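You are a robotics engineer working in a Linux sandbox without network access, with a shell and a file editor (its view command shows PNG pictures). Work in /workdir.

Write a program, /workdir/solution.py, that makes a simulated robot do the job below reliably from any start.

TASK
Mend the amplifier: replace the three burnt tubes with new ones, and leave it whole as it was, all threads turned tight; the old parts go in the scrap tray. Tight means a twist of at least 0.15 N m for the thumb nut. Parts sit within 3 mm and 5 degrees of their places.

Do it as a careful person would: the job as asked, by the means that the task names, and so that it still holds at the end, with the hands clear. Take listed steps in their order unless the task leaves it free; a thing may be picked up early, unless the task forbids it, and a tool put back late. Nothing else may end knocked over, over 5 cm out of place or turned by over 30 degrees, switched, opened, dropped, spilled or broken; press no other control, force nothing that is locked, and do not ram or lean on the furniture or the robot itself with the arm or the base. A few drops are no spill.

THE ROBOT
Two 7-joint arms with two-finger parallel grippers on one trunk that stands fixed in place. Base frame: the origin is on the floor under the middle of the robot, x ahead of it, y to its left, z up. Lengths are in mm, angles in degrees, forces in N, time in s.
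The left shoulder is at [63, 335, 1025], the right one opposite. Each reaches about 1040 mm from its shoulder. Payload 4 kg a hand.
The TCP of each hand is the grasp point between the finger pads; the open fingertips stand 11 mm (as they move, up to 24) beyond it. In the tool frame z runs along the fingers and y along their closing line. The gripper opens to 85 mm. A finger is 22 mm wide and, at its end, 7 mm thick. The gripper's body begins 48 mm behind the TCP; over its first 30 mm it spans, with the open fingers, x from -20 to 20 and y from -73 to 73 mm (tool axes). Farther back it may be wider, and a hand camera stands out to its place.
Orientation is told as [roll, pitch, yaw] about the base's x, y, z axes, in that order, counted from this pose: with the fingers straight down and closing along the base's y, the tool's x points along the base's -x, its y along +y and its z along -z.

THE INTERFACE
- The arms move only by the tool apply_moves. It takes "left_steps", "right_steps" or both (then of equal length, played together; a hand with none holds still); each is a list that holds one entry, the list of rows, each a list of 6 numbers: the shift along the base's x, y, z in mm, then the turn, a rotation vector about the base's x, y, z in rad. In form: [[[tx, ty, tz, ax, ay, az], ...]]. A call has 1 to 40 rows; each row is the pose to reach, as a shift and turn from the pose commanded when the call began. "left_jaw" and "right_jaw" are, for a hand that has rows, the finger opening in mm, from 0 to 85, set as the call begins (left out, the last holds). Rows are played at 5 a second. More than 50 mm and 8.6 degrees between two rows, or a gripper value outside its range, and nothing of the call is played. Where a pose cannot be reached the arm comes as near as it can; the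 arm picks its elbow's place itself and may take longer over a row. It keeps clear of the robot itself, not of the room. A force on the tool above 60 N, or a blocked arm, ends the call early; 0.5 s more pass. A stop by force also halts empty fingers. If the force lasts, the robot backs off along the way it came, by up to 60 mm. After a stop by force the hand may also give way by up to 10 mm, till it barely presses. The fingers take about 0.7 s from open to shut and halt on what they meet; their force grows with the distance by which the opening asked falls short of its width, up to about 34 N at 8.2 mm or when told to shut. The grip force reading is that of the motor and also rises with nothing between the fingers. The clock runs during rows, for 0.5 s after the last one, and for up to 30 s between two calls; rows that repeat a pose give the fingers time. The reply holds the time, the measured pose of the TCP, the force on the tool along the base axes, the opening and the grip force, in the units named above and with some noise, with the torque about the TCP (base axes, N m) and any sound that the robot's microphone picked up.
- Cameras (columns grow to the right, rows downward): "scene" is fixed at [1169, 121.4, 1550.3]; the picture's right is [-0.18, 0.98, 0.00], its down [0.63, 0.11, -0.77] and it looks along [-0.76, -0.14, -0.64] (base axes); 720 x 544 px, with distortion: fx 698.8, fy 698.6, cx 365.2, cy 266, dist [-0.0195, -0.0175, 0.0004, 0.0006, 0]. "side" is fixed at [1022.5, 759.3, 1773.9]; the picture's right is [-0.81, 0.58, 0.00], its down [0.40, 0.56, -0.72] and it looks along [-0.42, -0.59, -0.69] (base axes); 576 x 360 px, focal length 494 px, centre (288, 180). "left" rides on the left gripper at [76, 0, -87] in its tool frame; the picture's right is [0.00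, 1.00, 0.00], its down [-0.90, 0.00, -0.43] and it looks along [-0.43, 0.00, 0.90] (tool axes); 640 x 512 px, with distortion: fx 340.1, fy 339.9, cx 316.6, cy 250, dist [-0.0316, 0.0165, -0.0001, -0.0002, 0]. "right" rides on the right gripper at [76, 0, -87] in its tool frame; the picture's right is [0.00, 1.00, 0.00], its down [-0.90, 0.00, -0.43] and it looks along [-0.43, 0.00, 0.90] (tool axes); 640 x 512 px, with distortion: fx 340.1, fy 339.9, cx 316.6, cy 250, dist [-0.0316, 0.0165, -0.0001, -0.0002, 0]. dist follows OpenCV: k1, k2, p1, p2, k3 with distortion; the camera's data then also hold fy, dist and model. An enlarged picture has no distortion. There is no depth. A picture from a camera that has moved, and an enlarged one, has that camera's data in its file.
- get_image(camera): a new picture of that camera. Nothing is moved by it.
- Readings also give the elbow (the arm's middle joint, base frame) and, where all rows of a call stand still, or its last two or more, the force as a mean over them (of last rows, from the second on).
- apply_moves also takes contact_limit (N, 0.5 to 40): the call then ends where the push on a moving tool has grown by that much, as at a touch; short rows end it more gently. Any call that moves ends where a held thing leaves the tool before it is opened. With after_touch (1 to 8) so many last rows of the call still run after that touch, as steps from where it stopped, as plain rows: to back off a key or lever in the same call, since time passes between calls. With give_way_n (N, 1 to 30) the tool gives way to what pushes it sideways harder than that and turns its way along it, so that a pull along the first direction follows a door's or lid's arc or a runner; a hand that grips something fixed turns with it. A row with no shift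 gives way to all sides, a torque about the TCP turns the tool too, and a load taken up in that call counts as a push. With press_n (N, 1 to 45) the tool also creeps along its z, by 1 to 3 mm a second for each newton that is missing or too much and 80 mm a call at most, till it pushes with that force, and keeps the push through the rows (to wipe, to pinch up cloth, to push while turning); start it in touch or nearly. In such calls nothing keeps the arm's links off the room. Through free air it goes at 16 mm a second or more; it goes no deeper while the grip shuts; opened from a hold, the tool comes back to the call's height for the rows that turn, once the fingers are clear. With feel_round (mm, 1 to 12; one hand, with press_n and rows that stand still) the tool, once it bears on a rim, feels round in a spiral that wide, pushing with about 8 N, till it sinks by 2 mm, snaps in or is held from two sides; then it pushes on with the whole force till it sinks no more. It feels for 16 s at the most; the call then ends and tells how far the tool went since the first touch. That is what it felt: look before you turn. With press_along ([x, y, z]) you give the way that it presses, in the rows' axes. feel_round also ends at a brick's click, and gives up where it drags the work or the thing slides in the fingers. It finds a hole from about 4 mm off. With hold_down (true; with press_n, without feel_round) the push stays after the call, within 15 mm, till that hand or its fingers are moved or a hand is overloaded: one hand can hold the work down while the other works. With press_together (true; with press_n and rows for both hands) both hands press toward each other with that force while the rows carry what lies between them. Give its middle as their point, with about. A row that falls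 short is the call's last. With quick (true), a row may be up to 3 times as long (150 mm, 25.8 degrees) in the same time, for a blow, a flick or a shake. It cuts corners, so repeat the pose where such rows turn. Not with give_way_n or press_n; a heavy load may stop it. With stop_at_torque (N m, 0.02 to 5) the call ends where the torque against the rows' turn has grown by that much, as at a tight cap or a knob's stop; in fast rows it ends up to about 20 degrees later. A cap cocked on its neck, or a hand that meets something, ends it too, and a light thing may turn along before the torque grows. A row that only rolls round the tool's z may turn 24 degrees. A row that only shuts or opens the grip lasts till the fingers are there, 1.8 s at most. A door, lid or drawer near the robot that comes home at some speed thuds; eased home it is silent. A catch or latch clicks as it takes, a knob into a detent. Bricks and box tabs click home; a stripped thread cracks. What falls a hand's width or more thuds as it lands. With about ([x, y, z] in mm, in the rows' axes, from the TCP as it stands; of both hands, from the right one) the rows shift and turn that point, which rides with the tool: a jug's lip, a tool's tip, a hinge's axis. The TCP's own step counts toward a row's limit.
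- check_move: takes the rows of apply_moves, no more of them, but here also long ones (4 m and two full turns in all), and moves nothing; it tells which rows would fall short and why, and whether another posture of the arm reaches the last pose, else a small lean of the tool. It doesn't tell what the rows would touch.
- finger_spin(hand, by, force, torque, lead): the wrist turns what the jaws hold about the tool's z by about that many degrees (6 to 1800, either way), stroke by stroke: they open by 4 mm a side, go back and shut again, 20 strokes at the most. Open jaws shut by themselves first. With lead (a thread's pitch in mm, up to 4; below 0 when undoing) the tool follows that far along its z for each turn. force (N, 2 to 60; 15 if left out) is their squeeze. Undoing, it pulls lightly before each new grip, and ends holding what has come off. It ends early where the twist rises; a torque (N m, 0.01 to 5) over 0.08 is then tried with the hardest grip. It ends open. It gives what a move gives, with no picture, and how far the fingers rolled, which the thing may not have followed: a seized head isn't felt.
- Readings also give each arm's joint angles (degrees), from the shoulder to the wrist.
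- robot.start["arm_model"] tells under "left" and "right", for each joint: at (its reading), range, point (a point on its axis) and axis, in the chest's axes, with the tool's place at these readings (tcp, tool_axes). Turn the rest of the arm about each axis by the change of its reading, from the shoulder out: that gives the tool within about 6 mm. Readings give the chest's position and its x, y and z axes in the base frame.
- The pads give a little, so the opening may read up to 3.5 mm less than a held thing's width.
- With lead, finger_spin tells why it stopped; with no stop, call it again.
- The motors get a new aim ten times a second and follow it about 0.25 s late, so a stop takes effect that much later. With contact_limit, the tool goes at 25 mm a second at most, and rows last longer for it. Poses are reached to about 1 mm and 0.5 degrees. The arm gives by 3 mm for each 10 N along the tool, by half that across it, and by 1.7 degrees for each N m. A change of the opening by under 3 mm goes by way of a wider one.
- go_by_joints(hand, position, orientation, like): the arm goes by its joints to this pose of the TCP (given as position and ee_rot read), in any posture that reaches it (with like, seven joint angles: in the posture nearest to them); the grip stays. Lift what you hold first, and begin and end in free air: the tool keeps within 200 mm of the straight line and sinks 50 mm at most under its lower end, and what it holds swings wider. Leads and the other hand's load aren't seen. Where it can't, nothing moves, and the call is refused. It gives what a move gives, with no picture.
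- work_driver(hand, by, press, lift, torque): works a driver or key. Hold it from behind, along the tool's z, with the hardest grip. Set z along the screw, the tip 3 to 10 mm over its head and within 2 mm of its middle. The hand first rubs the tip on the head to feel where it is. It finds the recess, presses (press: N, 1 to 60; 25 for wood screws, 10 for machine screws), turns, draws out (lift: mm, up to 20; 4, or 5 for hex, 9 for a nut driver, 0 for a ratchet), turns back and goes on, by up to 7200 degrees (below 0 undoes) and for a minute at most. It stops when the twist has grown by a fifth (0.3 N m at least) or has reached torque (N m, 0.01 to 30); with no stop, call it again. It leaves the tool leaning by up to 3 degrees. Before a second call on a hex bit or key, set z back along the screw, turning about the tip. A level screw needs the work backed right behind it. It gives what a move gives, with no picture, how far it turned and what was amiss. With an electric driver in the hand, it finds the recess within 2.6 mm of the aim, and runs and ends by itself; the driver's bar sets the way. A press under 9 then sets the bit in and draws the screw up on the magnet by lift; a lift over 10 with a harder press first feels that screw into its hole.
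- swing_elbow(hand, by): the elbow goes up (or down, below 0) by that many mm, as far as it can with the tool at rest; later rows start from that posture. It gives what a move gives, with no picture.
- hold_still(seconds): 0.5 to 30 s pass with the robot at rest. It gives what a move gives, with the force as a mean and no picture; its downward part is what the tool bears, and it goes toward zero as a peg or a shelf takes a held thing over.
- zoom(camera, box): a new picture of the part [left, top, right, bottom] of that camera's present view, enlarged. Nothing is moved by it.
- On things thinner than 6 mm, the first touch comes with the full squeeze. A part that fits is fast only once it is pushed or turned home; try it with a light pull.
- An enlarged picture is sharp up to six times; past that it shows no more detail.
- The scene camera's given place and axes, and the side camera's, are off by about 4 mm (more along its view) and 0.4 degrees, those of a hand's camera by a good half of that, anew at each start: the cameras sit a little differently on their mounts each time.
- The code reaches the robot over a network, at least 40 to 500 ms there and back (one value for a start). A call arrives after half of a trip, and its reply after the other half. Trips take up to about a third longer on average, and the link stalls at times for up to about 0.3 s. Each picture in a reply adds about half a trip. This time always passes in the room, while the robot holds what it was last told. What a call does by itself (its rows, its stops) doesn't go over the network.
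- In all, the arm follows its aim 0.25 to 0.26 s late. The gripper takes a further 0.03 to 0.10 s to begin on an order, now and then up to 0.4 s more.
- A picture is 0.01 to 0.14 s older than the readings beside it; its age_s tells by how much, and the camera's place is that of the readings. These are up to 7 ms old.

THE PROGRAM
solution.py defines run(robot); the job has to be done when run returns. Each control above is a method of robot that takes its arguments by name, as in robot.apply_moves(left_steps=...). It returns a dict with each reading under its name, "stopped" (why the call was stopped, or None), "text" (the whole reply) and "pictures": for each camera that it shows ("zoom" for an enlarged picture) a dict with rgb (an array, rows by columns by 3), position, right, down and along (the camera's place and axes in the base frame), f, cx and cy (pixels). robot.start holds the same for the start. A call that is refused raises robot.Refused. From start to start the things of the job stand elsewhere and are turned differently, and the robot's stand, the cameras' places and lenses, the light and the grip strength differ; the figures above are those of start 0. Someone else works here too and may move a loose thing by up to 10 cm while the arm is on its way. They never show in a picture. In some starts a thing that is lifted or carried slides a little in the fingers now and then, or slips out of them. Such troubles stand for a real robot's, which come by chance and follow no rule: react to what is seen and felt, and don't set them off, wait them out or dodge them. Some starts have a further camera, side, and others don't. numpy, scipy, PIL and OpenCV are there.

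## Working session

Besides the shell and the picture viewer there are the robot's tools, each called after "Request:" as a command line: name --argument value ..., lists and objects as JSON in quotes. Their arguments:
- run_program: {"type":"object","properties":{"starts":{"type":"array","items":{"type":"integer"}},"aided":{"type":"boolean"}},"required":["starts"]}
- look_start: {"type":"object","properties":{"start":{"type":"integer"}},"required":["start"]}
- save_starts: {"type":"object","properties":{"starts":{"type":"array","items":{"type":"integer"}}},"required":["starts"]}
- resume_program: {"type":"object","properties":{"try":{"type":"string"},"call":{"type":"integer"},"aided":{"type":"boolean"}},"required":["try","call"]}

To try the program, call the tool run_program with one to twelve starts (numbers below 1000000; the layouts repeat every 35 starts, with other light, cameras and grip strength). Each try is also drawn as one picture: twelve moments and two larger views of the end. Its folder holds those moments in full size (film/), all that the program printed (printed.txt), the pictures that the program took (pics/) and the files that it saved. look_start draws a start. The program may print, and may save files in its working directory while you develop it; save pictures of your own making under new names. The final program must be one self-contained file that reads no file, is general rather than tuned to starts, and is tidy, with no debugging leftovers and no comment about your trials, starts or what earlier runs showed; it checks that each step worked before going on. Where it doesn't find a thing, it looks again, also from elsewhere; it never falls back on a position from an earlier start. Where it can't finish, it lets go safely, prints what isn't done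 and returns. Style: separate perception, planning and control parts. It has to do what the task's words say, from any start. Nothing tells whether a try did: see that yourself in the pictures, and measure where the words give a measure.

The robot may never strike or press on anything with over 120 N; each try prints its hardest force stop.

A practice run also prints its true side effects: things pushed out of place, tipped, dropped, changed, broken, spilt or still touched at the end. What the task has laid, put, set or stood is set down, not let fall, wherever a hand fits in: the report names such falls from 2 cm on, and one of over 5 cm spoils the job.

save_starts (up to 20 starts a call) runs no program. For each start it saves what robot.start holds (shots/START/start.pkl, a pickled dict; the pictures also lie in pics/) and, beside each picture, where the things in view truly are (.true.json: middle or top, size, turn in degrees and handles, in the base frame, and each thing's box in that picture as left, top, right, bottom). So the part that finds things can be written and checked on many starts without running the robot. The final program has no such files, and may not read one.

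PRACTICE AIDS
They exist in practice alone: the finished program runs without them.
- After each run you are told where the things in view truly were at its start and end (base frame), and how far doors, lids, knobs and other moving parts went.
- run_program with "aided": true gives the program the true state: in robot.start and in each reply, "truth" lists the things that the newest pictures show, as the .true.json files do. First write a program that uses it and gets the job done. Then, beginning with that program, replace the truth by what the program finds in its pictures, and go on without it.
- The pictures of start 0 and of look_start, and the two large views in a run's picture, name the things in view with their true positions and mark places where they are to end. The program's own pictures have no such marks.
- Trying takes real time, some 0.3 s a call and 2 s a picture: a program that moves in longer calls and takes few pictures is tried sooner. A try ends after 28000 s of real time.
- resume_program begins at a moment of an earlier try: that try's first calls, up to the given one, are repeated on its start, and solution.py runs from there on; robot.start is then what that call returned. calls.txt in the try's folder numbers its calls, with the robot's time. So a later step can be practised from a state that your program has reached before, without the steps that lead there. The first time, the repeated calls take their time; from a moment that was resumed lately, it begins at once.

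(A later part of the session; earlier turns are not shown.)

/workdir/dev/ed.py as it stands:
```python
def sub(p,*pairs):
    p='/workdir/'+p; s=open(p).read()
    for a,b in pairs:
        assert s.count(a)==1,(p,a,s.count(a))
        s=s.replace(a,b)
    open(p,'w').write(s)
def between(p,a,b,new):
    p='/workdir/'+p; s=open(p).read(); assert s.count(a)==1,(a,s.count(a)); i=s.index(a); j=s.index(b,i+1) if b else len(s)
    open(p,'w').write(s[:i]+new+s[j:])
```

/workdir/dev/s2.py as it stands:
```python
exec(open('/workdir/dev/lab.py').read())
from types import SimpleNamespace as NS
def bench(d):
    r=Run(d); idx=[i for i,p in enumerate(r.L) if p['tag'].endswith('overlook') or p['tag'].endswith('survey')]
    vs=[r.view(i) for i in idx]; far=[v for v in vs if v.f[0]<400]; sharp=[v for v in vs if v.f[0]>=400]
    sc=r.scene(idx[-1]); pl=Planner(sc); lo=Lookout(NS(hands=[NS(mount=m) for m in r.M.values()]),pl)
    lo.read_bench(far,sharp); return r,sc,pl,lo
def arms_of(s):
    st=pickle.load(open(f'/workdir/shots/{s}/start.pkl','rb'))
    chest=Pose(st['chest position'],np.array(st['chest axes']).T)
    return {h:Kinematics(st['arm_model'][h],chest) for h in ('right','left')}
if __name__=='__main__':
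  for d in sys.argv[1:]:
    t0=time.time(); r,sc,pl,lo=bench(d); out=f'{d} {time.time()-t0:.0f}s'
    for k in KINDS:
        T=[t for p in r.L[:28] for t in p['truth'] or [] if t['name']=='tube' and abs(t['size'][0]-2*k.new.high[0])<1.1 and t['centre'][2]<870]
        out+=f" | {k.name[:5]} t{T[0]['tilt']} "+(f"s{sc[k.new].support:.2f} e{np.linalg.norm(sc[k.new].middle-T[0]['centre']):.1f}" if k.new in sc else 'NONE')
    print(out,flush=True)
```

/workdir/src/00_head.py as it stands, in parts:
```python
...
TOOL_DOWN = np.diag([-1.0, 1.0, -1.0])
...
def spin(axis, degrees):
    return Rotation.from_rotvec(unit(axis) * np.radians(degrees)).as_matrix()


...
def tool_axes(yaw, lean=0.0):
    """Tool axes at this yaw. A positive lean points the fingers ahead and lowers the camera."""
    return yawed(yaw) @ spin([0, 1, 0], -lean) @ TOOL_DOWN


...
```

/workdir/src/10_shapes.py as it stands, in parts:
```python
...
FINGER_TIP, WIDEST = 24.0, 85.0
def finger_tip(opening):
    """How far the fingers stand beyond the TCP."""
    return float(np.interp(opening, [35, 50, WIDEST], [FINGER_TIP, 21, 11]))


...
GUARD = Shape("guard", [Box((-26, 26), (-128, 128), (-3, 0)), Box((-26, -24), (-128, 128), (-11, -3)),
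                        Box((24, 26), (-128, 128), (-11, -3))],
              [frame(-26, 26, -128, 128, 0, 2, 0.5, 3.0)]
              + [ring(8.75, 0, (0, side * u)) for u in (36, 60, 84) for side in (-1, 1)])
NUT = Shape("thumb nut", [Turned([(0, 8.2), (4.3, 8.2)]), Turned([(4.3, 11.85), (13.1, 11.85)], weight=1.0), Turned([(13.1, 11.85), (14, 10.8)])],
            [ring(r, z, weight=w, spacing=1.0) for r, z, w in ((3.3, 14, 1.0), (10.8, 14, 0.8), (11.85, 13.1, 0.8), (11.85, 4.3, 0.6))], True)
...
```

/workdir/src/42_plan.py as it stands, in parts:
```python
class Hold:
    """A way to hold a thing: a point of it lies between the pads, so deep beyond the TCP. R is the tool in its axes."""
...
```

```bash
cd /workdir; cat > /tmp/e.py <<'EOF'
exec(open('/workdir/dev/ed.py').read())
between('src/42_plan.py','def holds_of','def width_of','''def overreach(height, lean, edge=11.0):
    """How far leaning fingers can reach past a point at this height over the bench; their lower edge is so far off it."""
    return (height - 2.2 - edge * abs(np.sin(np.radians(lean)))) / np.cos(np.radians(lean))


def holds_of(shape):
    if shape is NUT:
        return [Hold([0, 0, 8.7], tool_axes(0, lean), FINGER_TIP - overreach(8.9, lean), cost)
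                for lean, cost in ((0, 0), (8, 2), (-8, 2), (16, 4), (-16, 4))]
    if shape is GUARD:
        return [Hold([0, along, -5.5], tool_axes(yaw, lean), depth, abs(along) / 12 + cost) for along in (0, -25, 25) for yaw in (-90, 90)
                for lean, depth, cost in ((-15, 10, 0), (0, 10, 0.3), (15, 10, 0.6), (-25, 10, 1), (0, 17.5, 4))]
    length, radius = shape.kind.length, shape.kind.radius
    by_top = [Hold([0, 0, length - 14], tool_axes(0, lean), 11, cost)
              for lean, cost in ((12, 0), (20, 0.3), (5, 0.6), (28, 0.9), (-4, 2), (-12, 3), (-20, 4), (-28, 5))]
    by_side = [Hold([0, 0, length - 11 - radius], tool_axes(0, lean), FINGER_TIP - overreach(radius, 90 - abs(lean)), cost)
               for lean, cost in ((45, 3), (55, 3.3), (36, 3.6), (65, 4), (-65, 5), (78, 4.5), (-78, 4.5), (90, 4.5), (-90, 4.5), (105, 5), (-105, 5))]
    by_ends = [Hold([aside, 0, length / 2], spin([1, 0, 0], turn) @ TOOL_DOWN,
                    finger_tip(length) - overreach(radius, lean, 11 + abs(aside)), 9 + abs(aside) / 2 + lean / 10)
               for turn in (-90, 90) for aside in (0, -4, 4, -6.5, 6.5) for lean in (0, 15)]
    return by_top + by_side + by_ends


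''')
EOF
python /tmp/e.py; python dev/s3.py 018_start65
```

```text
018_start65: [power L h12 w27 c0+0.0/0.2 jaw45 tilt12 2s] [recti L h12 w29 c0+0.4/0.2 jaw47 tilt12 1s] [new pream NONE 1] [new pream NONE 12] [pream R h90 w52 c13.75+2.4/1.8 jaw70 tilt15 11s] [pream L h45 w21 c3+1.1/2.1 jaw39 tilt47 5s]
```

```bash
cd /workdir && ls -la . src dev && cat build.sh && wc -l src/*.py && ls runs | tail -20
```

```text
.:
total 1944
drwxr-xr-x  9 agent agent    4096 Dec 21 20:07 .
drwxr-xr-x 22 root  root     4096 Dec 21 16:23 ..
drwxr-xr-x  2 agent agent    4096 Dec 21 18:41 __pycache__
-rwxr-xr-x  1 agent agent     172 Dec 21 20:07 build.sh
drwxr-xr-x  2 agent agent    4096 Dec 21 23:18 dev
-rw-r--r--  1 agent agent 1150248 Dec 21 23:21 m.png
-rw-r--r--  1 agent agent  668015 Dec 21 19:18 m2.png
-rw-r--r--  1 agent agent     796 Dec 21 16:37 mont.py
drwxr-xr-x  2 agent agent    4096 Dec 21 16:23 pics
drwxr-xr-x 64 agent agent    4096 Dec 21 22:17 runs
drwxr-xr-x 42 agent agent    4096 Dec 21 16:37 shots
-rw-r--r--  1 agent agent  114921 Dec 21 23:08 solution.py
drwxr-xr-x  2 agent agent    4096 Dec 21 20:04 src
drwxr-xr-x  3 agent agent    4096 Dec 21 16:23 start0
-rw-r--r--  1 agent agent     800 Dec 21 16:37 summ.py

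dev:
total 236
drwxr-xr-x 2 agent agent  4096 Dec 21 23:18 .
drwxr-xr-x 9 agent agent  4096 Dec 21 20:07 ..
-rw-r--r-- 1 agent agent   311 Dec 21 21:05 a1.py
-rw-r--r-- 1 agent agent  2589 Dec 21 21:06 a2.py
-rw-r--r-- 1 agent agent  2028 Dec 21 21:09 a3.py
-rw-r--r-- 1 agent agent  1522 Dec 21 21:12 a4.py
-rw-r--r-- 1 agent agent  5062 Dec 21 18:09 aid.py
-rw-r--r-- 1 agent agent 29985 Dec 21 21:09 amp_items.pkl
-rw-r--r-- 1 agent agent  2691 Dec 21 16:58 base.py
-rw-r--r-- 1 agent agent  2580 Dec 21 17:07 c1.py
-rw-r--r-- 1 agent agent  3197 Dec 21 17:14 c2.py
-rw-r--r-- 1 agent agent  2292 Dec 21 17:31 c3.py
-rw-r--r-- 1 agent agent  2426 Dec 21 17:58 c4.py
-rw-r--r-- 1 agent agent  8216 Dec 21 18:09 c5.py
-rw-r--r-- 1 agent agent  2518 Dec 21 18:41 c6.py
-rw-r--r-- 1 agent agent  1146 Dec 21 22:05 c7.py
-rw-r--r-- 1 agent agent 10445 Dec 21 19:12 cal.pkl
-rw-r--r-- 1 agent agent   921 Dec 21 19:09 cal.py
-rw-r--r-- 1 agent agent  1009 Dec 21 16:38 e1.py
-rw-r--r-- 1 agent agent  1092 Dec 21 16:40 e2.py
-rw-r--r-- 1 agent agent   383 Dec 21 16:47 e3.py
-rw-r--r-- 1 agent agent  1816 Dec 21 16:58 e4.py
-rw-r--r-- 1 agent agent  1347 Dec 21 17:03 e5.py
-rw-r--r-- 1 agent agent   362 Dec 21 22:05 ed.py
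-rw-r--r-- 1 agent agent  1310 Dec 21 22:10 h1.py
-rw-r--r-- 1 agent agent   565 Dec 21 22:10 h2.py
-rw-r--r-- 1 agent agent   635 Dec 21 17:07 k1.py
-rw-r--r-- 1 agent agent  5112 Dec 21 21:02 lab.py
-rw-r--r-- 1 agent agent  1054 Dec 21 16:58 m1.py
-rw-r--r-- 1 agent agent   622 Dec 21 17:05 m2.py
-rw-r--r-- 1 agent agent   893 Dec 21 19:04 m3.py
-rw-r--r-- 1 agent agent   731 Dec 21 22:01 n1.py
-rw-r--r-- 1 agent agent   661 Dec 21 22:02 n2.py
-rw-r--r-- 1 agent agent  3276 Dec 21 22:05 plantest.py
-rw-r--r-- 1 agent agent  1042 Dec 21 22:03 r1.py
-rw-r--r-- 1 agent agent   302 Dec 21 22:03 r2.py
-rw-r--r-- 1 agent agent   828 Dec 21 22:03 r3.py
-rw-r--r-- 1 agent agent   425 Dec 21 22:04 r4.py
-rw-r--r-- 1 agent agent  1385 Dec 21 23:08 s1.py
-rw-r--r-- 1 agent agent  1160 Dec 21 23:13 s2.py
-rw-r--r-- 1 agent agent  1408 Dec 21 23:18 s3.py
-rw-r--r-- 1 agent agent   616 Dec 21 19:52 t1.py
-rw-r--r-- 1 agent agent   303 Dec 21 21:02 t2.py
-rw-r--r-- 1 agent agent  6119 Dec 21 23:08 trace.py
-rw-r--r-- 1 agent agent  2195 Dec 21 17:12 util.py

src:
total 132
drwxr-xr-x 2 agent agent  4096 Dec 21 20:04 .
drwxr-xr-x 9 agent agent  4096 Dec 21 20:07 ..
-rw-r--r-- 1 agent agent  3174 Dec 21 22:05 00_head.py
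-rw-r--r-- 1 agent agent 15498 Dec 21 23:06 10_shapes.py
-rw-r--r-- 1 agent agent 13213 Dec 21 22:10 20_view.py
-rw-r--r-- 1 agent agent  6149 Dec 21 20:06 22_search.py
-rw-r--r-- 1 agent agent 11597 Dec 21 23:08 24_find.py
-rw-r--r-- 1 agent agent  5725 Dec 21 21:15 40_kin.py
-rw-r--r-- 1 agent agent 14805 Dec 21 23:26 42_plan.py
-rw-r--r-- 1 agent agent  9990 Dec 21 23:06 50_hand.py
-rw-r--r-- 1 agent agent 12789 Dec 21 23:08 52_look.py
-rw-r--r-- 1 agent agent 16135 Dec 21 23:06 54_job.py
#!/bin/sh
cd /workdir
if [ "$1" = dev ]; then cat src/*.py dev/trace.py > solution.py; else cat src/*.py > solution.py; fi
python -c "import solution" && wc -l solution.py
   116 src/00_head.py
   292 src/10_shapes.py
   272 src/20_view.py
   113 src/22_search.py
   215 src/24_find.py
   107 src/40_kin.py
   276 src/42_plan.py
   223 src/50_hand.py
   238 src/52_look.py
   338 src/54_job.py
  2190 total
016_start19
016_start34
017_start0
017_start1
017_start13
017_start19
017_start2
017_start33
017_start34
017_start6
018_start37
018_start44
018_start46
018_start50
018_start54
018_start63
018_start65
018_start66
018_start68
018_start69
```

```bash
cd /workdir && cat src/00_head.py src/10_shapes.py src/20_view.py src/22_search.py
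```

```text
"""Mend a tube amplifier with a two-armed robot.

The thumb nut and the tube guard come off, the three burnt tubes go to the scrap tray, the new
tubes go into their sockets, and guard and nut go back on. Lengths are in mm, angles in degrees.

The file has five parts: geometry, the shapes of the parts, perception, planning and control.
"""
import contextlib
import functools
import itertools

import cv2
import numpy as np
from scipy import ndimage
from scipy.spatial.transform import Rotation

# ======================================================================================
# Geometry
# ======================================================================================

UP = np.array([0.0, 0.0, 1.0])
TOOL_DOWN = np.diag([-1.0, 1.0, -1.0])


def unit(v):
    v = np.asarray(v, float)
    return v / np.maximum(np.linalg.norm(v, axis=-1, keepdims=True), 1e-12)


def spin(axis, degrees):
    return Rotation.from_rotvec(unit(axis) * np.radians(degrees)).as_matrix()


def yawed(degrees):
    return spin(UP, degrees)


def heading(degrees):
    return np.array([np.cos(np.radians(degrees)), np.sin(np.radians(degrees)), 0.0])


def bearing(v):
    return float(np.degrees(np.arctan2(v[1], v[0])))


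def wrapped(degrees):
    return (degrees + 180.0) % 360.0 - 180.0


def angle_between(a, b):
    return float(np.degrees(np.arccos(np.clip(unit(a) @ unit(b), -1.0, 1.0))))


def rotvec(rotation):
    return Rotation.from_matrix(rotation).as_rotvec()


def from_rotvec(v):
    return Rotation.from_rotvec(v).as_matrix()


def turn_onto(a, b):
    """The smallest rotation that takes direction a to direction b."""
    return spin(np.cross(a, b) + 1e-12, angle_between(a, b))


def tool_axes(yaw, lean=0.0):
    """Tool axes at this yaw. A positive lean points the fingers ahead and lowers the camera."""
    return yawed(yaw) @ spin([0, 1, 0], -lean) @ TOOL_DOWN


class Pose:
    """A place and a rotation; a @ b chains two poses."""

    def __init__(self, p, R=None):
        self.p = np.array(p, float)
        self.R = np.eye(3) if R is None else np.array(R, float)

    def __matmul__(self, other):
        return Pose(self.p + self.R @ other.p, self.R @ other.R)

    def inverse(self):
        return Pose(-self.R.T @ self.p, self.R.T)

    def point(self, local):
        return np.asarray(local, float) @ self.R.T + self.p

    def local(self, point):
        return (np.asarray(point, float) - self.p) @ self.R

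    def shifted(self, shift):
        return Pose(self.p + shift, self.R)

    def raised(self, height):
        return self.shifted(UP * height)

    def at_height(self, z):
        return self.raised(z - self.p[2])

    def toward(self, other, share):
        return Pose(self.p + (other.p - self.p) * share,
                    from_rotvec(rotvec(other.R @ self.R.T) * share) @ self.R)

    def gap(self, other):
        """Distance and angle to another pose."""
        return (float(np.linalg.norm(other.p - self.p)),
                float(np.degrees(np.linalg.norm(rotvec(other.R @ self.R.T)))))

    @property
    def axis(self):
        return self.R[:, 2]

    @property
    def yaw(self):
        return bearing(self.R[:, 0])



# ======================================================================================
# Shapes of the parts
# ======================================================================================
# An edge is a row of seven numbers: a point, the edge's direction there, and a weight.

def line(a, b, weight=1.0, spacing=2.0):
    a, b = np.array(a, float), np.array(b, float)
    count = max(2, int(np.linalg.norm(b - a) / spacing))
    points = a + (b - a) * ((np.arange(count) + 0.5) / count)[:, None]
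    return np.column_stack([points, np.tile(np.r_[unit(b - a), weight], (count, 1))])


def ring(radius, z, centre=(0.0, 0.0), weight=1.0, spacing=1.5):
    t = np.linspace(0, 2 * np.pi, max(12, int(2 * np.pi * radius / spacing)), endpoint=False)
    return np.column_stack([centre[0] + radius * np.cos(t), centre[1] + radius * np.sin(t), z + 0 * t,
                            -np.sin(t), np.cos(t), 0 * t, weight + 0 * t])


def frame(x0, x1, y0, y1, z, corner=0.0, weight=1.0, spacing=2.0):
    """The four sides of a level rectangle, without its corners."""
    return np.vstack([line([x, y0 + corner, z], [x, y1 - corner, z], weight, spacing) for x in (x0, x1)]
                     + [line([x0 + corner, y, z], [x1 - corner, y, z], weight, spacing) for y in (y0, y1)])


NO_EDGES = np.zeros((0, 7))


def within(points, low, high):
    x, y, z = points[..., 0], points[..., 1], points[..., 2]
    return (x > low[0]) & (x < high[0]) & (y > low[1]) & (y < high[1]) & (z > low[2]) & (z < high[2])


def crossing(points, rays, low, high):
    """How far along each ray it enters and leaves a box. The first millimetre of a ray does not count."""
    rays = np.where(np.abs(rays) < 1e-9, 1e-9, rays)
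    a, b = (low - points) / rays, (high - points) / rays
    return np.maximum(np.minimum(a, b).max(axis=1), 1.0), np.maximum(a, b).min(axis=1)


class Box:
    """A box; one with a weight shows its rounded upper and upright edges against what lies behind it."""

    def __init__(self, x, y, z, weight=0.0, rounding=0.0):
        self.low, self.high = np.sort(np.array([x, y, z], float)).T
        self.weight, self.rounding, self.opaque = weight, rounding, True

    def shifted(self, shift):
        return Box(*zip(self.low + shift, self.high + shift), self.weight, self.rounding)

    def blocks(self, points, rays):
        inset = 0.3 + 0.3 * self.rounding
        enter, leave = crossing(points, rays, self.low + inset, self.high - inset)
        return leave > enter

    def distance(self, points):
        over = np.maximum(self.low - points, points - self.high)
        return np.linalg.norm(np.maximum(over, 0), axis=-1) + np.minimum(over.max(axis=-1), 0)

    def silhouette(self, eye):
        if not self.weight:
            return NO_EDGES
        middle, half = (self.low + self.high) / 2, (self.high - self.low) / 2 - self.rounding
        found = []
        for way in np.array([way for way in itertools.product((-1, 0, 1), (-1, 0, 1), (0, 1)) if np.abs(way).sum() == 2]):
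            edge = line(*(middle + half * np.where(way == 0, end, way) for end in (-1, 1)), self.weight, 3.0)
            normals = unit(np.cross(edge[:, 3:6], eye - edge[:, :3]))
            normals *= np.sign(normals @ way)[:, None]
            edge[:, :3] += self.rounding * normals
            found.append(edge[(normals * way >= 0).all(axis=1)])
        return np.vstack(found)

    def corners(self):
        return np.array(np.meshgrid(*zip(self.low, self.high))).reshape(3, -1).T

    def skin(self, spacing):
        """Points all over the surface."""
        ticks = [np.linspace(a, b, int(np.ceil((b - a) / spacing)) + 1) for a, b in zip(self.low, self.high)]
        points = np.array(np.meshgrid(*ticks)).reshape(3, -1).T
        return points[self.distance(points) > -1e-6]


class Turned:
    """A convex body of revolution about an upright axis; its profile lists (z, radius) from below."""

    def __init__(self, profile, centre=(0.0, 0.0), weight=0.0, opaque=True):
        self.heights, self.radii = np.array(profile, float).T
        self.centre, self.weight, self.opaque = np.array(centre, float), weight, opaque
        self.low, self.high = (np.r_[self.centre + side * self.radii.max(), self.heights[end]] for side, end in ((-1, 0), (1, -1)))

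    def shifted(self, shift):
        return Turned(np.column_stack([self.heights + shift[2], self.radii]), self.centre + shift[:2], self.weight, self.opaque)

    def blocks(self, points, rays):
        enter, leave = crossing(points, rays, self.low + 0.35, self.high - 0.35)
        hit = leave > enter
        if hit.any():
            along = np.linspace(enter[hit], leave[hit], 7)[..., None]
            hit[hit] = (self.distance(points[hit] + along * rays[hit]) < -0.3).any(axis=0)
        return hit

    def distance(self, points):
        z = points[..., 2]
        side = np.hypot(points[..., 0] - self.centre[0], points[..., 1] - self.centre[1])
        side = side - np.interp(z, self.heights, self.radii)
        end = np.maximum(self.heights[0] - z, z - self.heights[-1])
        return np.hypot(np.maximum(side, 0), np.maximum(end, 0)) + np.minimum(np.maximum(side, end), 0)

    def silhouette(self, eye):
        """Where the sight lines from the eye graze the side."""
        if not self.weight:
            return NO_EDGES
        z = np.arange(self.heights[0] + 0.5, self.heights[-1] - 0.25, 1.0)
        r = np.interp(z, self.heights, self.radii)
        slope = (np.interp(z + 0.25, self.heights, self.radii) - np.interp(z - 0.25, self.heights, self.radii)) / 0.5
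        offset = eye[:2] - self.centre
        cosine = (r + slope * (eye[2] - z)) / max(np.hypot(*offset), 1e-6)
        z, r, slope, cosine = (np.tile(v[np.abs(cosine) < 1], 2) for v in (z, r, slope, cosine))
        turn = np.arctan2(offset[1], offset[0]) + np.arccos(cosine) * np.repeat([1, -1], len(z) // 2)
        points = np.column_stack([self.centre[0] + r * np.cos(turn), self.centre[1] + r * np.sin(turn), z])
        normals = np.column_stack([np.cos(turn), np.sin(turn), -slope])
        sight = unit(points - eye)
        weights = self.weight * np.sqrt(1 - sight[:, 2] ** 2) / 1.5
        return np.column_stack([points, unit(np.cross(normals, sight)), weights])

    def skin(self, spacing):
        levels = np.linspace(self.heights[0], self.heights[-1], int(np.ceil(np.ptp(self.heights) / spacing)) + 1)
        rings = [(np.interp(z, self.heights, self.radii), z) for z in levels]
        rings += [(r, z) for z, full in zip(self.heights[[0, -1]], self.radii[[0, -1]])
                  for r in np.arange(full - spacing, 0, -spacing)]
        return np.vstack([ring(r, z, self.centre, spacing=spacing)[:, :3] for r, z in rings])


class Shape:
    """A thing in its own axes: solids, and the edges that are drawn on it."""

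    def __init__(self, name, solids, edges, round_about_z=False):
        self.name, self.solids, self.edges, self.round = name, solids, np.vstack(edges), round_about_z
        self.kind, self.plans, self.skins = None, {}, {}
        self.low, self.high = np.min([s.low for s in solids], axis=0), np.max([s.high for s in solids], axis=0)
        self.middle = (self.low + self.high) / 2
        self.extent = np.linalg.norm(self.skin(12.0) - self.middle, axis=1).max()

    def distance(self, points, limit, opaque_only=False):
        """Distance of points from the surface, as far as the limit."""
        distances = np.full(points.shape[:-1], float(limit))
        near = within(points, self.low - limit, self.high + limit)
        if near.any():
            points, found = points[near], distances[near]
            low, high = points.min(axis=0) - limit, points.max(axis=0) + limit
            for solid in self.solids:
                if (solid.opaque or not opaque_only) and (solid.low < high).all() and (solid.high > low).all():
                    close = within(points, solid.low - limit, solid.high + limit)
                    if close.any():
                        found[close] = np.minimum(found[close], solid.distance(points[close]))
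            distances[near] = found
        return distances

    def skin(self, spacing):
        if spacing not in self.skins:
            self.skins[spacing] = np.vstack([solid.skin(spacing) for solid in self.solids])
        return self.skins[spacing]

    def hides(self, points, eye):
        """Which of the points this shape hides from the eye."""
        rays = unit(eye - points)
        return np.any([solid.blocks(points, rays) for solid in self.solids if solid.opaque], axis=0)

    def outline(self, eye):
        edges = np.vstack([self.edges] + [solid.silhouette(eye) for solid in self.solids])
        return edges[~self.hides(edges[:, :3], eye)]

    def plan(self, rest):
        """The edges as seen from above, each weighted by the share of slanted views that show it."""
        up = rest.R[2]
        key = tuple(np.round(up, 3))
        if key not in self.plans:
            edges = np.vstack([self.edges] + [solid.silhouette(self.middle + 900 * up) for solid in self.solids])
            eyes = [self.middle + (400 * UP + 180 * heading(yaw)) @ rest.R for yaw in range(0, 360, 60)]
            edges[:, 6] *= np.mean([~self.hides(edges[:, :3], eye) for eye in eyes], axis=0)
            self.plans[key] = edges[edges[:, 6] > 0]
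        return self.plans[key]


@functools.lru_cache(maxsize=None)
def assembly(base, parts):
    """One shape made of a base and of parts on it, each given as its shape and its shift."""
    solids = [solid.shifted(np.array(shift)) for shape, shift in parts for solid in shape.solids]
    return Shape(base.name, base.solids + solids, [base.edges] + [shape.edges + np.r_[shift, np.zeros(4)] for shape, shift in parts])


FINGER_TIP, WIDEST = 24.0, 85.0


def finger_tip(opening):
    """How far the fingers stand beyond the TCP."""
    return float(np.interp(opening, [35, 50, WIDEST], [FINGER_TIP, 21, 11]))


def gripper(opening):
    """The hand and wrist in the tool's axes, as boxes."""
    half, tip = opening / 2, finger_tip(opening)
    link = float(np.interp(opening, [50, WIDEST], [66, 73]))
    boxes = [Box((-38, 38), (-38, 38), (-140, -82)), Box((-20, 20), (-40, 40), (-82, -49)),
             Box((-54, -30), (-19, 19), (-118, -82)), Box((30, 97), (-14, 14), (-116, -81)),
             Box((-50, 82), (-50, 50), (-230, -135))]
    for side in (-1, 1):
        boxes += [Box((-11, 11), (side * half, side * (half + 7)), (tip - 38, tip)),
                  Box((-7.5, 7.5), (side * (half + 7), side * (half + 13)), (tip - 38, tip - 6)),
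                  Box((-14, 14), (side * max(half - 4, 0), side * (half + 30)), (tip - 56, tip - 38)),
                  Box((-19.5, 19.5), (side * min(half, 18), side * link), (-82, tip - 56))]
    return boxes


CHASSIS_LEVEL, SEAT_LEVEL, TRANSFORMER_LEVEL, GUARD_LEVEL = 50.0, 52.5, 97.5, 144.0
PREAMP_SOCKETS, POWER_SOCKET, RECTIFIER_SOCKET = (-82.0, -40.0), 36.0, 82.0
POSTS = ((-115, 152), (0, 160), (115, 152))

GUARD = Shape("guard", [Box((-26, 26), (-128, 128), (-3, 0)), Box((-26, -24), (-128, 128), (-11, -3)),
                        Box((24, 26), (-128, 128), (-11, -3))],
              [frame(-26, 26, -128, 128, 0, 2, 0.5, 3.0)]
              + [ring(8.75, 0, (0, side * u)) for u in (36, 60, 84) for side in (-1, 1)])

NUT = Shape("thumb nut", [Turned([(0, 8.2), (4.3, 8.2)]), Turned([(4.3, 11.85), (13.1, 11.85)], weight=1.0), Turned([(13.1, 11.85), (14, 10.8)])],
            [ring(r, z, weight=w, spacing=1.0) for r, z, w in ((3.3, 14, 1.0), (10.8, 14, 0.8), (11.85, 13.1, 0.8), (11.85, 4.3, 0.6))], True)

TRAY_FLOOR = 4.0
TRAY = Shape("scrap tray", [Box((-75, 75), (-85, 85), (0, TRAY_FLOOR))]
             + [Box((side * 71, side * 75), (-85, 85), (0, 30)) for side in (-1, 1)]
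             + [Box((-75, 75), (side * 81, side * 85), (0, 30)) for side in (-1, 1)],
< truncated lines 348-505 >
...angle of its normal."""
        blur = 2.0 ** (round(2 * np.log2(max(blur, 0.7))) / 2)
        if blur not in self.cache:
            image = cv2.GaussianBlur(self.rgb.astype(np.float32), (0, 0), blur)
            contrast = blur / (cv2.GaussianBlur(image.mean(axis=2), (0, 0), blur) + 50.0)
            gx, gy = (cv2.Scharr(image, cv2.CV_32F, *order, scale=1 / 32) for order in ((1, 0), (0, 1)))
            field = np.dstack([(gx * gx - gy * gy).mean(axis=2), (2 * gx * gy).mean(axis=2)])
            field *= contrast[..., None] ** 2 * self.clear()[..., None]
            self.cache[blur] = field / np.sqrt(np.linalg.norm(field, axis=2, keepdims=True) + 1e-12)
        return self.cache[blur]

    def release(self):
        self.cache.clear()

    def meets(self, points, tangents, blur):
        """For each point, how clearly the picture has an edge of that direction within blur mm."""
        uv, depth = self.project(points)
        along = unit(self.project(points + 0.1 * tangents)[0] - uv)
        field = sample(self.edge_field(blur * self.f[0] / np.median(depth)), uv)
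        size = np.linalg.norm(field, axis=-1) + 1e-9
        agree = (field[..., 0] * (along[..., 1] ** 2 - along[..., 0] ** 2) - 2 * field[..., 1] * along[..., 0] * along[..., 1]) / size
        return np.clip(agree, 0, 1) ** 3 * size / (size + 3 * FAINT_EDGE)

    def trace(self, edges, reach):
        """Look across each edge for the picture's edge. Gives the way looked, the distance and the trust."""
        points, tangents = edges[:, :3], edges[:, 3:6]
        uv, depth = self.project(points)
        across = unit(np.cross(tangents, points - self.camera.p))
        normal = unit(self.project(points + 0.1 * tangents)[0] - uv)[:, ::-1] * [-1, 1]
        scale = ((self.project(points + 0.1 * across)[0] - uv) * normal).sum(axis=1) / 0.1
        pixel = float(np.median(1 / np.abs(scale)))
        width = max(reach / pixel, 1.5)
        step = width / 4
        offsets = np.arange(-8, 9) * step
        field = sample(self.edge_field(max(0.6 * step, 0.12 / pixel)), uv[:, None] + normal[:, None] * offsets[:, None])
        doubled = np.column_stack([normal[:, 0] ** 2 - normal[:, 1] ** 2, 2 * normal[:, 0] * normal[:, 1]])
        size = np.linalg.norm(field, axis=2) + 1e-9
        agree = np.clip((field * doubled[:, None]).sum(axis=2) / size, 0, 1)
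        before, here, after = size[:, :-2], size[:, 1:-1], size[:, 2:]
        place = offsets[1:-1] + step * np.clip((after - before) / (2 * np.maximum(2 * here - before - after, 1e-9)), -1, 1)
        odds = ((here >= before) & (here > after)) * here ** 2 / (here ** 2 + FAINT_EDGE ** 2) * agree[:, 1:-1] ** 3
        odds = odds * np.exp(-2 * (place / width) ** 2)
        best = np.argmax(odds * np.sqrt(here), axis=1)[:, None]
        trust, distance = (np.take_along_axis(v, best, axis=1)[:, 0] for v in (odds, place / scale[:, None]))
        return across, distance, trust, 0.25 + 0.6 * pixel


FAINT_EDGE = 0.015


class Thing:
    """A shape at a pose; support is the share of its outline that the pictures showed."""

    def __init__(self, shape, pose, support=0.0):
        self.shape, self.pose, self.support = shape, pose, support

    @property
    def middle(self):
        return self.pose.point(self.shape.middle)

    @property
    def tilt(self):
        return angle_between(self.pose.axis, UP)

    def skin(self, spacing=8.0):
        return self.pose.point(self.shape.skin(spacing))

    def distance(self, points, limit=15.0):
        return self.shape.distance(self.pose.local(points), limit)

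    def overlaps(self, other):
        """Whether the two cannot both be where they are believed to be."""
        core = self.pose.point(self.shape.middle + 0.6 * (self.shape.skin(8.0) - self.shape.middle))
        return np.mean(other.distance(core) < 0) > 0.12

    def outline(self, view, others=()):
        """The edges that this view can see, in the thing's own axes."""
        edges = self.shape.outline(self.pose.local(view.camera.p))
        edges = edges[view.sees(self.pose.point(edges[:, :3]))]
        return edges[~hidden(self.pose.point(edges[:, :3]), view.camera.p, others)]


def hidden(points, eye, things):
    """Which of the points lie behind one of the things, seen from the eye."""
    behind = np.zeros(len(points), bool)
    rays = unit(eye - points)
    for thing in things:
        offset = thing.middle - points
        nearest = np.maximum((offset * rays).sum(axis=1), 0)
        near = ~behind & (np.linalg.norm(offset - rays * nearest[:, None], axis=1) < thing.shape.extent)
        if near.any():
            behind[near] = thing.shape.hides(thing.pose.local(points[near]), thing.pose.local(eye))
    return behind


def placed(edges, pose):
    return np.column_stack([pose.point(edges[:, :3]), edges[:, 3:6] @ pose.R.T, edges[:, 6]])


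def nudged(pose, twist, hinge):
    """The pose shifted and turned by a twist that is told in the hinge's axes."""
    return hinge @ Pose(twist[:3], from_rotvec(twist[3:])) @ hinge.inverse() @ pose


def lever(points, across, hinge):
    """How far each point moves along its direction for each part of a twist about the hinge."""
    return np.column_stack([across @ hinge.R, np.cross(points - hinge.p, across) @ hinge.R])


ON_LEVEL = (30, 30, 0, 0, 0, 30)
MOUNT_SPREAD = np.array([1.5, 1.5, 5.0, *np.radians([0.2, 0.2, 0.2])])


def fit(thing, views, spread=ON_LEVEL, reaches=(6, 4, 2.5, 1.5, 1, 1), hinge=None, others=(), mount=None):
    """Move a thing till its outline lies on the pictures' edges.

    spread tells how far it may shift and turn along the hinge's axes. With a mount, the place of
    that camera is solved for too.
    """
    hinge = hinge or Pose(thing.middle)
    spread = np.r_[spread[:3], np.radians(spread[3:]), MOUNT_SPREAD * (mount is not None)]
    state = np.zeros(12)
    if mount:
        state[6:] = np.r_[mount.error.p, rotvec(mount.error.R)] / MOUNT_SPREAD
    found = Thing(thing.shape, thing.pose)
    for count, reach in enumerate(reaches):
        if count % 3 == 0:
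            outlines = [(view, found.outline(view, others)) for view in views]
            outlines = [(view, edges) for view, edges in outlines if len(edges) >= 8]
        if not outlines:
            return found
        rows = []
        for view, edges in outlines:
            edges = placed(edges, found.pose)
            across, distance, trust, noise = view.trace(edges, reach)
            moved = Pose(hinge.point(state[:3] * spread[:3]), hinge.R)
            slopes = np.column_stack([lever(edges[:, :3], across, moved), -lever(edges[:, :3], across, view.camera)])
            rows.append(np.column_stack([slopes * spread, distance, trust, edges[:, 6], noise + 0 * trust]))
        rows = np.vstack(rows)
        slopes, (distance, trust, weight, noise) = rows[:, :12], rows[:, 12:].T
        step, width = np.zeros(12), np.hypot(noise, reach / 2)
        for _ in range(4):
            firm = 0.1 * trust * weight / noise ** 2 / (1 + ((distance - slopes @ step) / width) ** 2)
            step = np.linalg.solve((slopes.T * firm) @ slopes + np.eye(12), slopes.T @ (firm * distance) - state)
            width = np.maximum(0.6 * width, noise)
        state += step
        found = Thing(thing.shape, nudged(thing.pose, (state * spread)[:6], hinge), trust @ weight / (weight.sum() + 30))
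        if mount:
            mount.error = Pose((state * spread)[6:9], from_rotvec((state * spread)[9:]))
    return found


def sweep(thing, views, hinge, ticks, others=(), count=4, blur=0.7):
    """Try a lattice of shifts and turns about the hinge; gives the few that suit the pictures best."""
    twists = np.stack(np.meshgrid(*[np.atleast_1d(t) for t in ticks], indexing="ij"), axis=-1).astype(float)
    flat = twists.reshape(-1, 6)
    flat[:, 3:] = np.radians(flat[:, 3:])
    turns, scores = hinge.R @ from_rotvec(flat[:, 3:]), np.zeros(len(flat))
    for view in views:
        edges = placed(thing.outline(view, others), hinge.inverse() @ thing.pose)
        edges = edges[::1 + len(edges) // 160]
        if len(edges):
            points = np.einsum("kij,nj->kni", turns, edges[:, :3]) + hinge.point(flat[:, None, :3])
            scores += view.meets(points, np.einsum("kij,nj->kni", turns, edges[:, 3:6]), blur) @ edges[:, 6]
    peaks = np.flatnonzero(ndimage.maximum_filter(scores.reshape(twists.shape[:-1]), 3).ravel() == scores)
    return [Thing(thing.shape, nudged(thing.pose, flat[k], hinge)) for k in peaks[np.argsort(-scores[peaks])[:count]]]


def best_of(things):
    return max(things, key=lambda thing: thing.support, default=None)


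def unless_beaten(first, rivals, share=0.88):
    """The first fit stands unless another one is clearly better."""
    best = best_of([first, *rivals])
    return first if first.support > share * best.support else best


class Floorplan:
    """The pictures laid onto level planes. An edge adds up over the views at its true height alone."""

    CELL, LEVEL_STEP, COARSE = 2.0, 4.0, 4

    def __init__(self, views, low, high, others=()):
        self.views, self.others, self.low = views, others, np.array(low[:2], float)
        self.size = (np.ceil((np.array(high[:2]) - self.low) / self.CELL / self.COARSE) * self.COARSE).astype(int)
        self.fields, self.shown, self.soft = {}, {}, {}

    def lattice(self, z, every):
        ticks = [self.low[i] + self.CELL * (np.arange(0, self.size[i], every) + (every - 1) / 2) for i in (0, 1)]
        x, y = np.meshgrid(*ticks, indexing="ij")
        return np.stack([x, y, z + 0 * x], axis=-1)

    def warp(self, view, z):
        """One view's picture on the plane at height z, and where it is valid."""
        uv = view.project(self.lattice(z, self.COARSE))[0]
        uv = cv2.resize(uv.astype(np.float32), tuple(self.size[::-1]))
        if view not in self.soft:
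            blur = max(0.5, 0.45 * self.CELL * view.f[0] / max(view.camera.p[2] - z, 100.0))
            self.soft[view] = cv2.GaussianBlur(view.rgb, (0, 0), blur)
        valid = cv2.remap(view.clear(), uv, None, cv2.INTER_LINEAR) > 0.99
        key = (view, round(z / 30))
        if key not in self.shown:
            points = self.lattice(z, self.COARSE)
            shown = (unit(view.camera.p - points)[..., 2] > 0.6) & view.sees(points)
            shown[shown] = ~hidden(points[shown], view.camera.p, self.others)
            self.shown[key] = np.kron(shown, np.ones((self.COARSE, self.COARSE), bool))
        return cv2.remap(self.soft[view], uv, None, cv2.INTER_LINEAR).astype(np.float32), valid & self.shown[key]

    def field(self, level):
        if level not in self.fields:
            total, count = np.zeros((*self.size, 2), np.float32), np.zeros(self.size, np.float32)
            for view in self.views:
                image, valid = self.warp(view, level * self.LEVEL_STEP)
                valid = cv2.erode(valid.astype(np.float32), np.ones((3, 3)))
                gy, gx = (cv2.Scharr(image, cv2.CV_32F, *order, scale=1 / 32) for order in ((1, 0), (0, 1)))
                mean = np.full((1, 3), 1 / 3, np.float32)
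                a, b = cv2.transform(gx * gx - gy * gy, mean), cv2.transform(2 * gx * gy, mean)
                gain = valid / (cv2.magnitude(a, b) + (0.04 * (cv2.transform(image, mean) + 50.0)) ** 2)
                total += np.dstack([a * gain, b * gain])
                count += valid
            self.fields[level] = total / (count[..., None] + 0.7)
        return self.fields[level]

    def wood(self, level):
        """For each cell of a level, how many views show bare wood there, and what share of them."""
        if ("wood", level) not in self.fields:
            total, count = np.zeros(self.size, np.float32), np.zeros(self.size, np.float32)
            for view in self.views:
                image, valid = self.warp(view, level * self.LEVEL_STEP)
                total += view.mount.woodiness(image) * valid
                count += valid
            self.fields["wood", level] = total, (total + 0.15) / (count + 0.3)
        return self.fields["wood", level]

    def standing_out(self, shape, rest):
        """How much more wood there is round the shape than inside it, over each cell."""
        ticks = np.arange(-(shape.extent + 12) // self.CELL, 1) * self.CELL
        x, y = np.meshgrid(*[np.r_[ticks, -ticks[-2::-1]]] * 2, indexing="ij")
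        z = rest.point(shape.middle)[2]
        points = rest.local(np.stack([x, y, z + 0 * x], axis=-1))
        core = shape.distance(points, 0.0, opaque_only=True) < -2.5
        halo = np.abs(shape.distance(points, 10.0) - 6) < 3
        return cv2.filter2D(self.wood(round(z / self.LEVEL_STEP))[1], -1, halo / halo.sum() - core / core.sum())

    def score(self, shape, rest):
        """How well the shape's edges are met when it rests like this over each cell."""
        edges = placed(shape.plan(rest), rest)
        edges = edges[np.abs(edges[:, 5]) < 0.7]
        along = unit(edges[:, 3:5])
        doubled = np.column_stack([along[:, 1] ** 2 - along[:, 0] ** 2, -2 * along[:, 0] * along[:, 1]]) * edges[:, 6:]
        levels = np.round(edges[:, 2] / self.LEVEL_STEP).astype(int)
        cells = np.round(edges[:, :2] / self.CELL).astype(int)
        total = np.zeros(self.size, np.float32)
        for level in np.unique(levels):
            here = levels == level
            radius = np.abs(cells[here]).max()
            kernel = np.zeros((2 * radius + 1, 2 * radius + 1, 2), np.float32)
            np.add.at(kernel, tuple((cells[here] + radius).T), doubled[here])
            for k in (0, 1):
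                total += cv2.filter2D(self.field(level)[..., k], -1, kernel[..., k], borderType=cv2.BORDER_CONSTANT)
        return total / edges[:, 6].sum()

    def search(self, shape, rests, count, apart=12.0, on_wood=0.0):
        """The best places for a shape, over all these ways to rest."""
        best, which = np.full(self.size, -1.0), np.zeros(self.size, int)
        for i, rest in enumerate(rests):
            score = self.score(shape, rest) + (on_wood and on_wood * self.standing_out(shape, rest))
            which[score > best] = i
            best = np.maximum(best, score)
        cells = np.argwhere(best == ndimage.maximum_filter(best, int(2 * apart / self.CELL) + 1))
        cells = cells[np.argsort(-best[tuple(cells.T)])[:count]]
        return [Thing(shape, rests[which[i, j]].shifted([*(self.low + self.CELL * np.array([i, j])), 0]), best[i, j])
                for i, j in cells]


def resting(shape, R, z):
    """The shape turned by R, with its middle over the origin and its lowest point at height z."""
    middle = R @ shape.middle
    return Pose([-middle[0], -middle[1], z - (shape.skin(4.0) @ R.T)[:, 2].min()], R)


def upright(shape, z, yaws=(0.0,)):
    return [resting(shape, yawed(yaw), z) for yaw in yaws]


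def lying(shape, z, tilt=90.0, step=15.0):
    first = resting(shape, spin([0, 1, 0], tilt), z)
    return [Pose([0, 0, 0], yawed(yaw)) @ first for yaw in np.arange(0, 360, step)]
```

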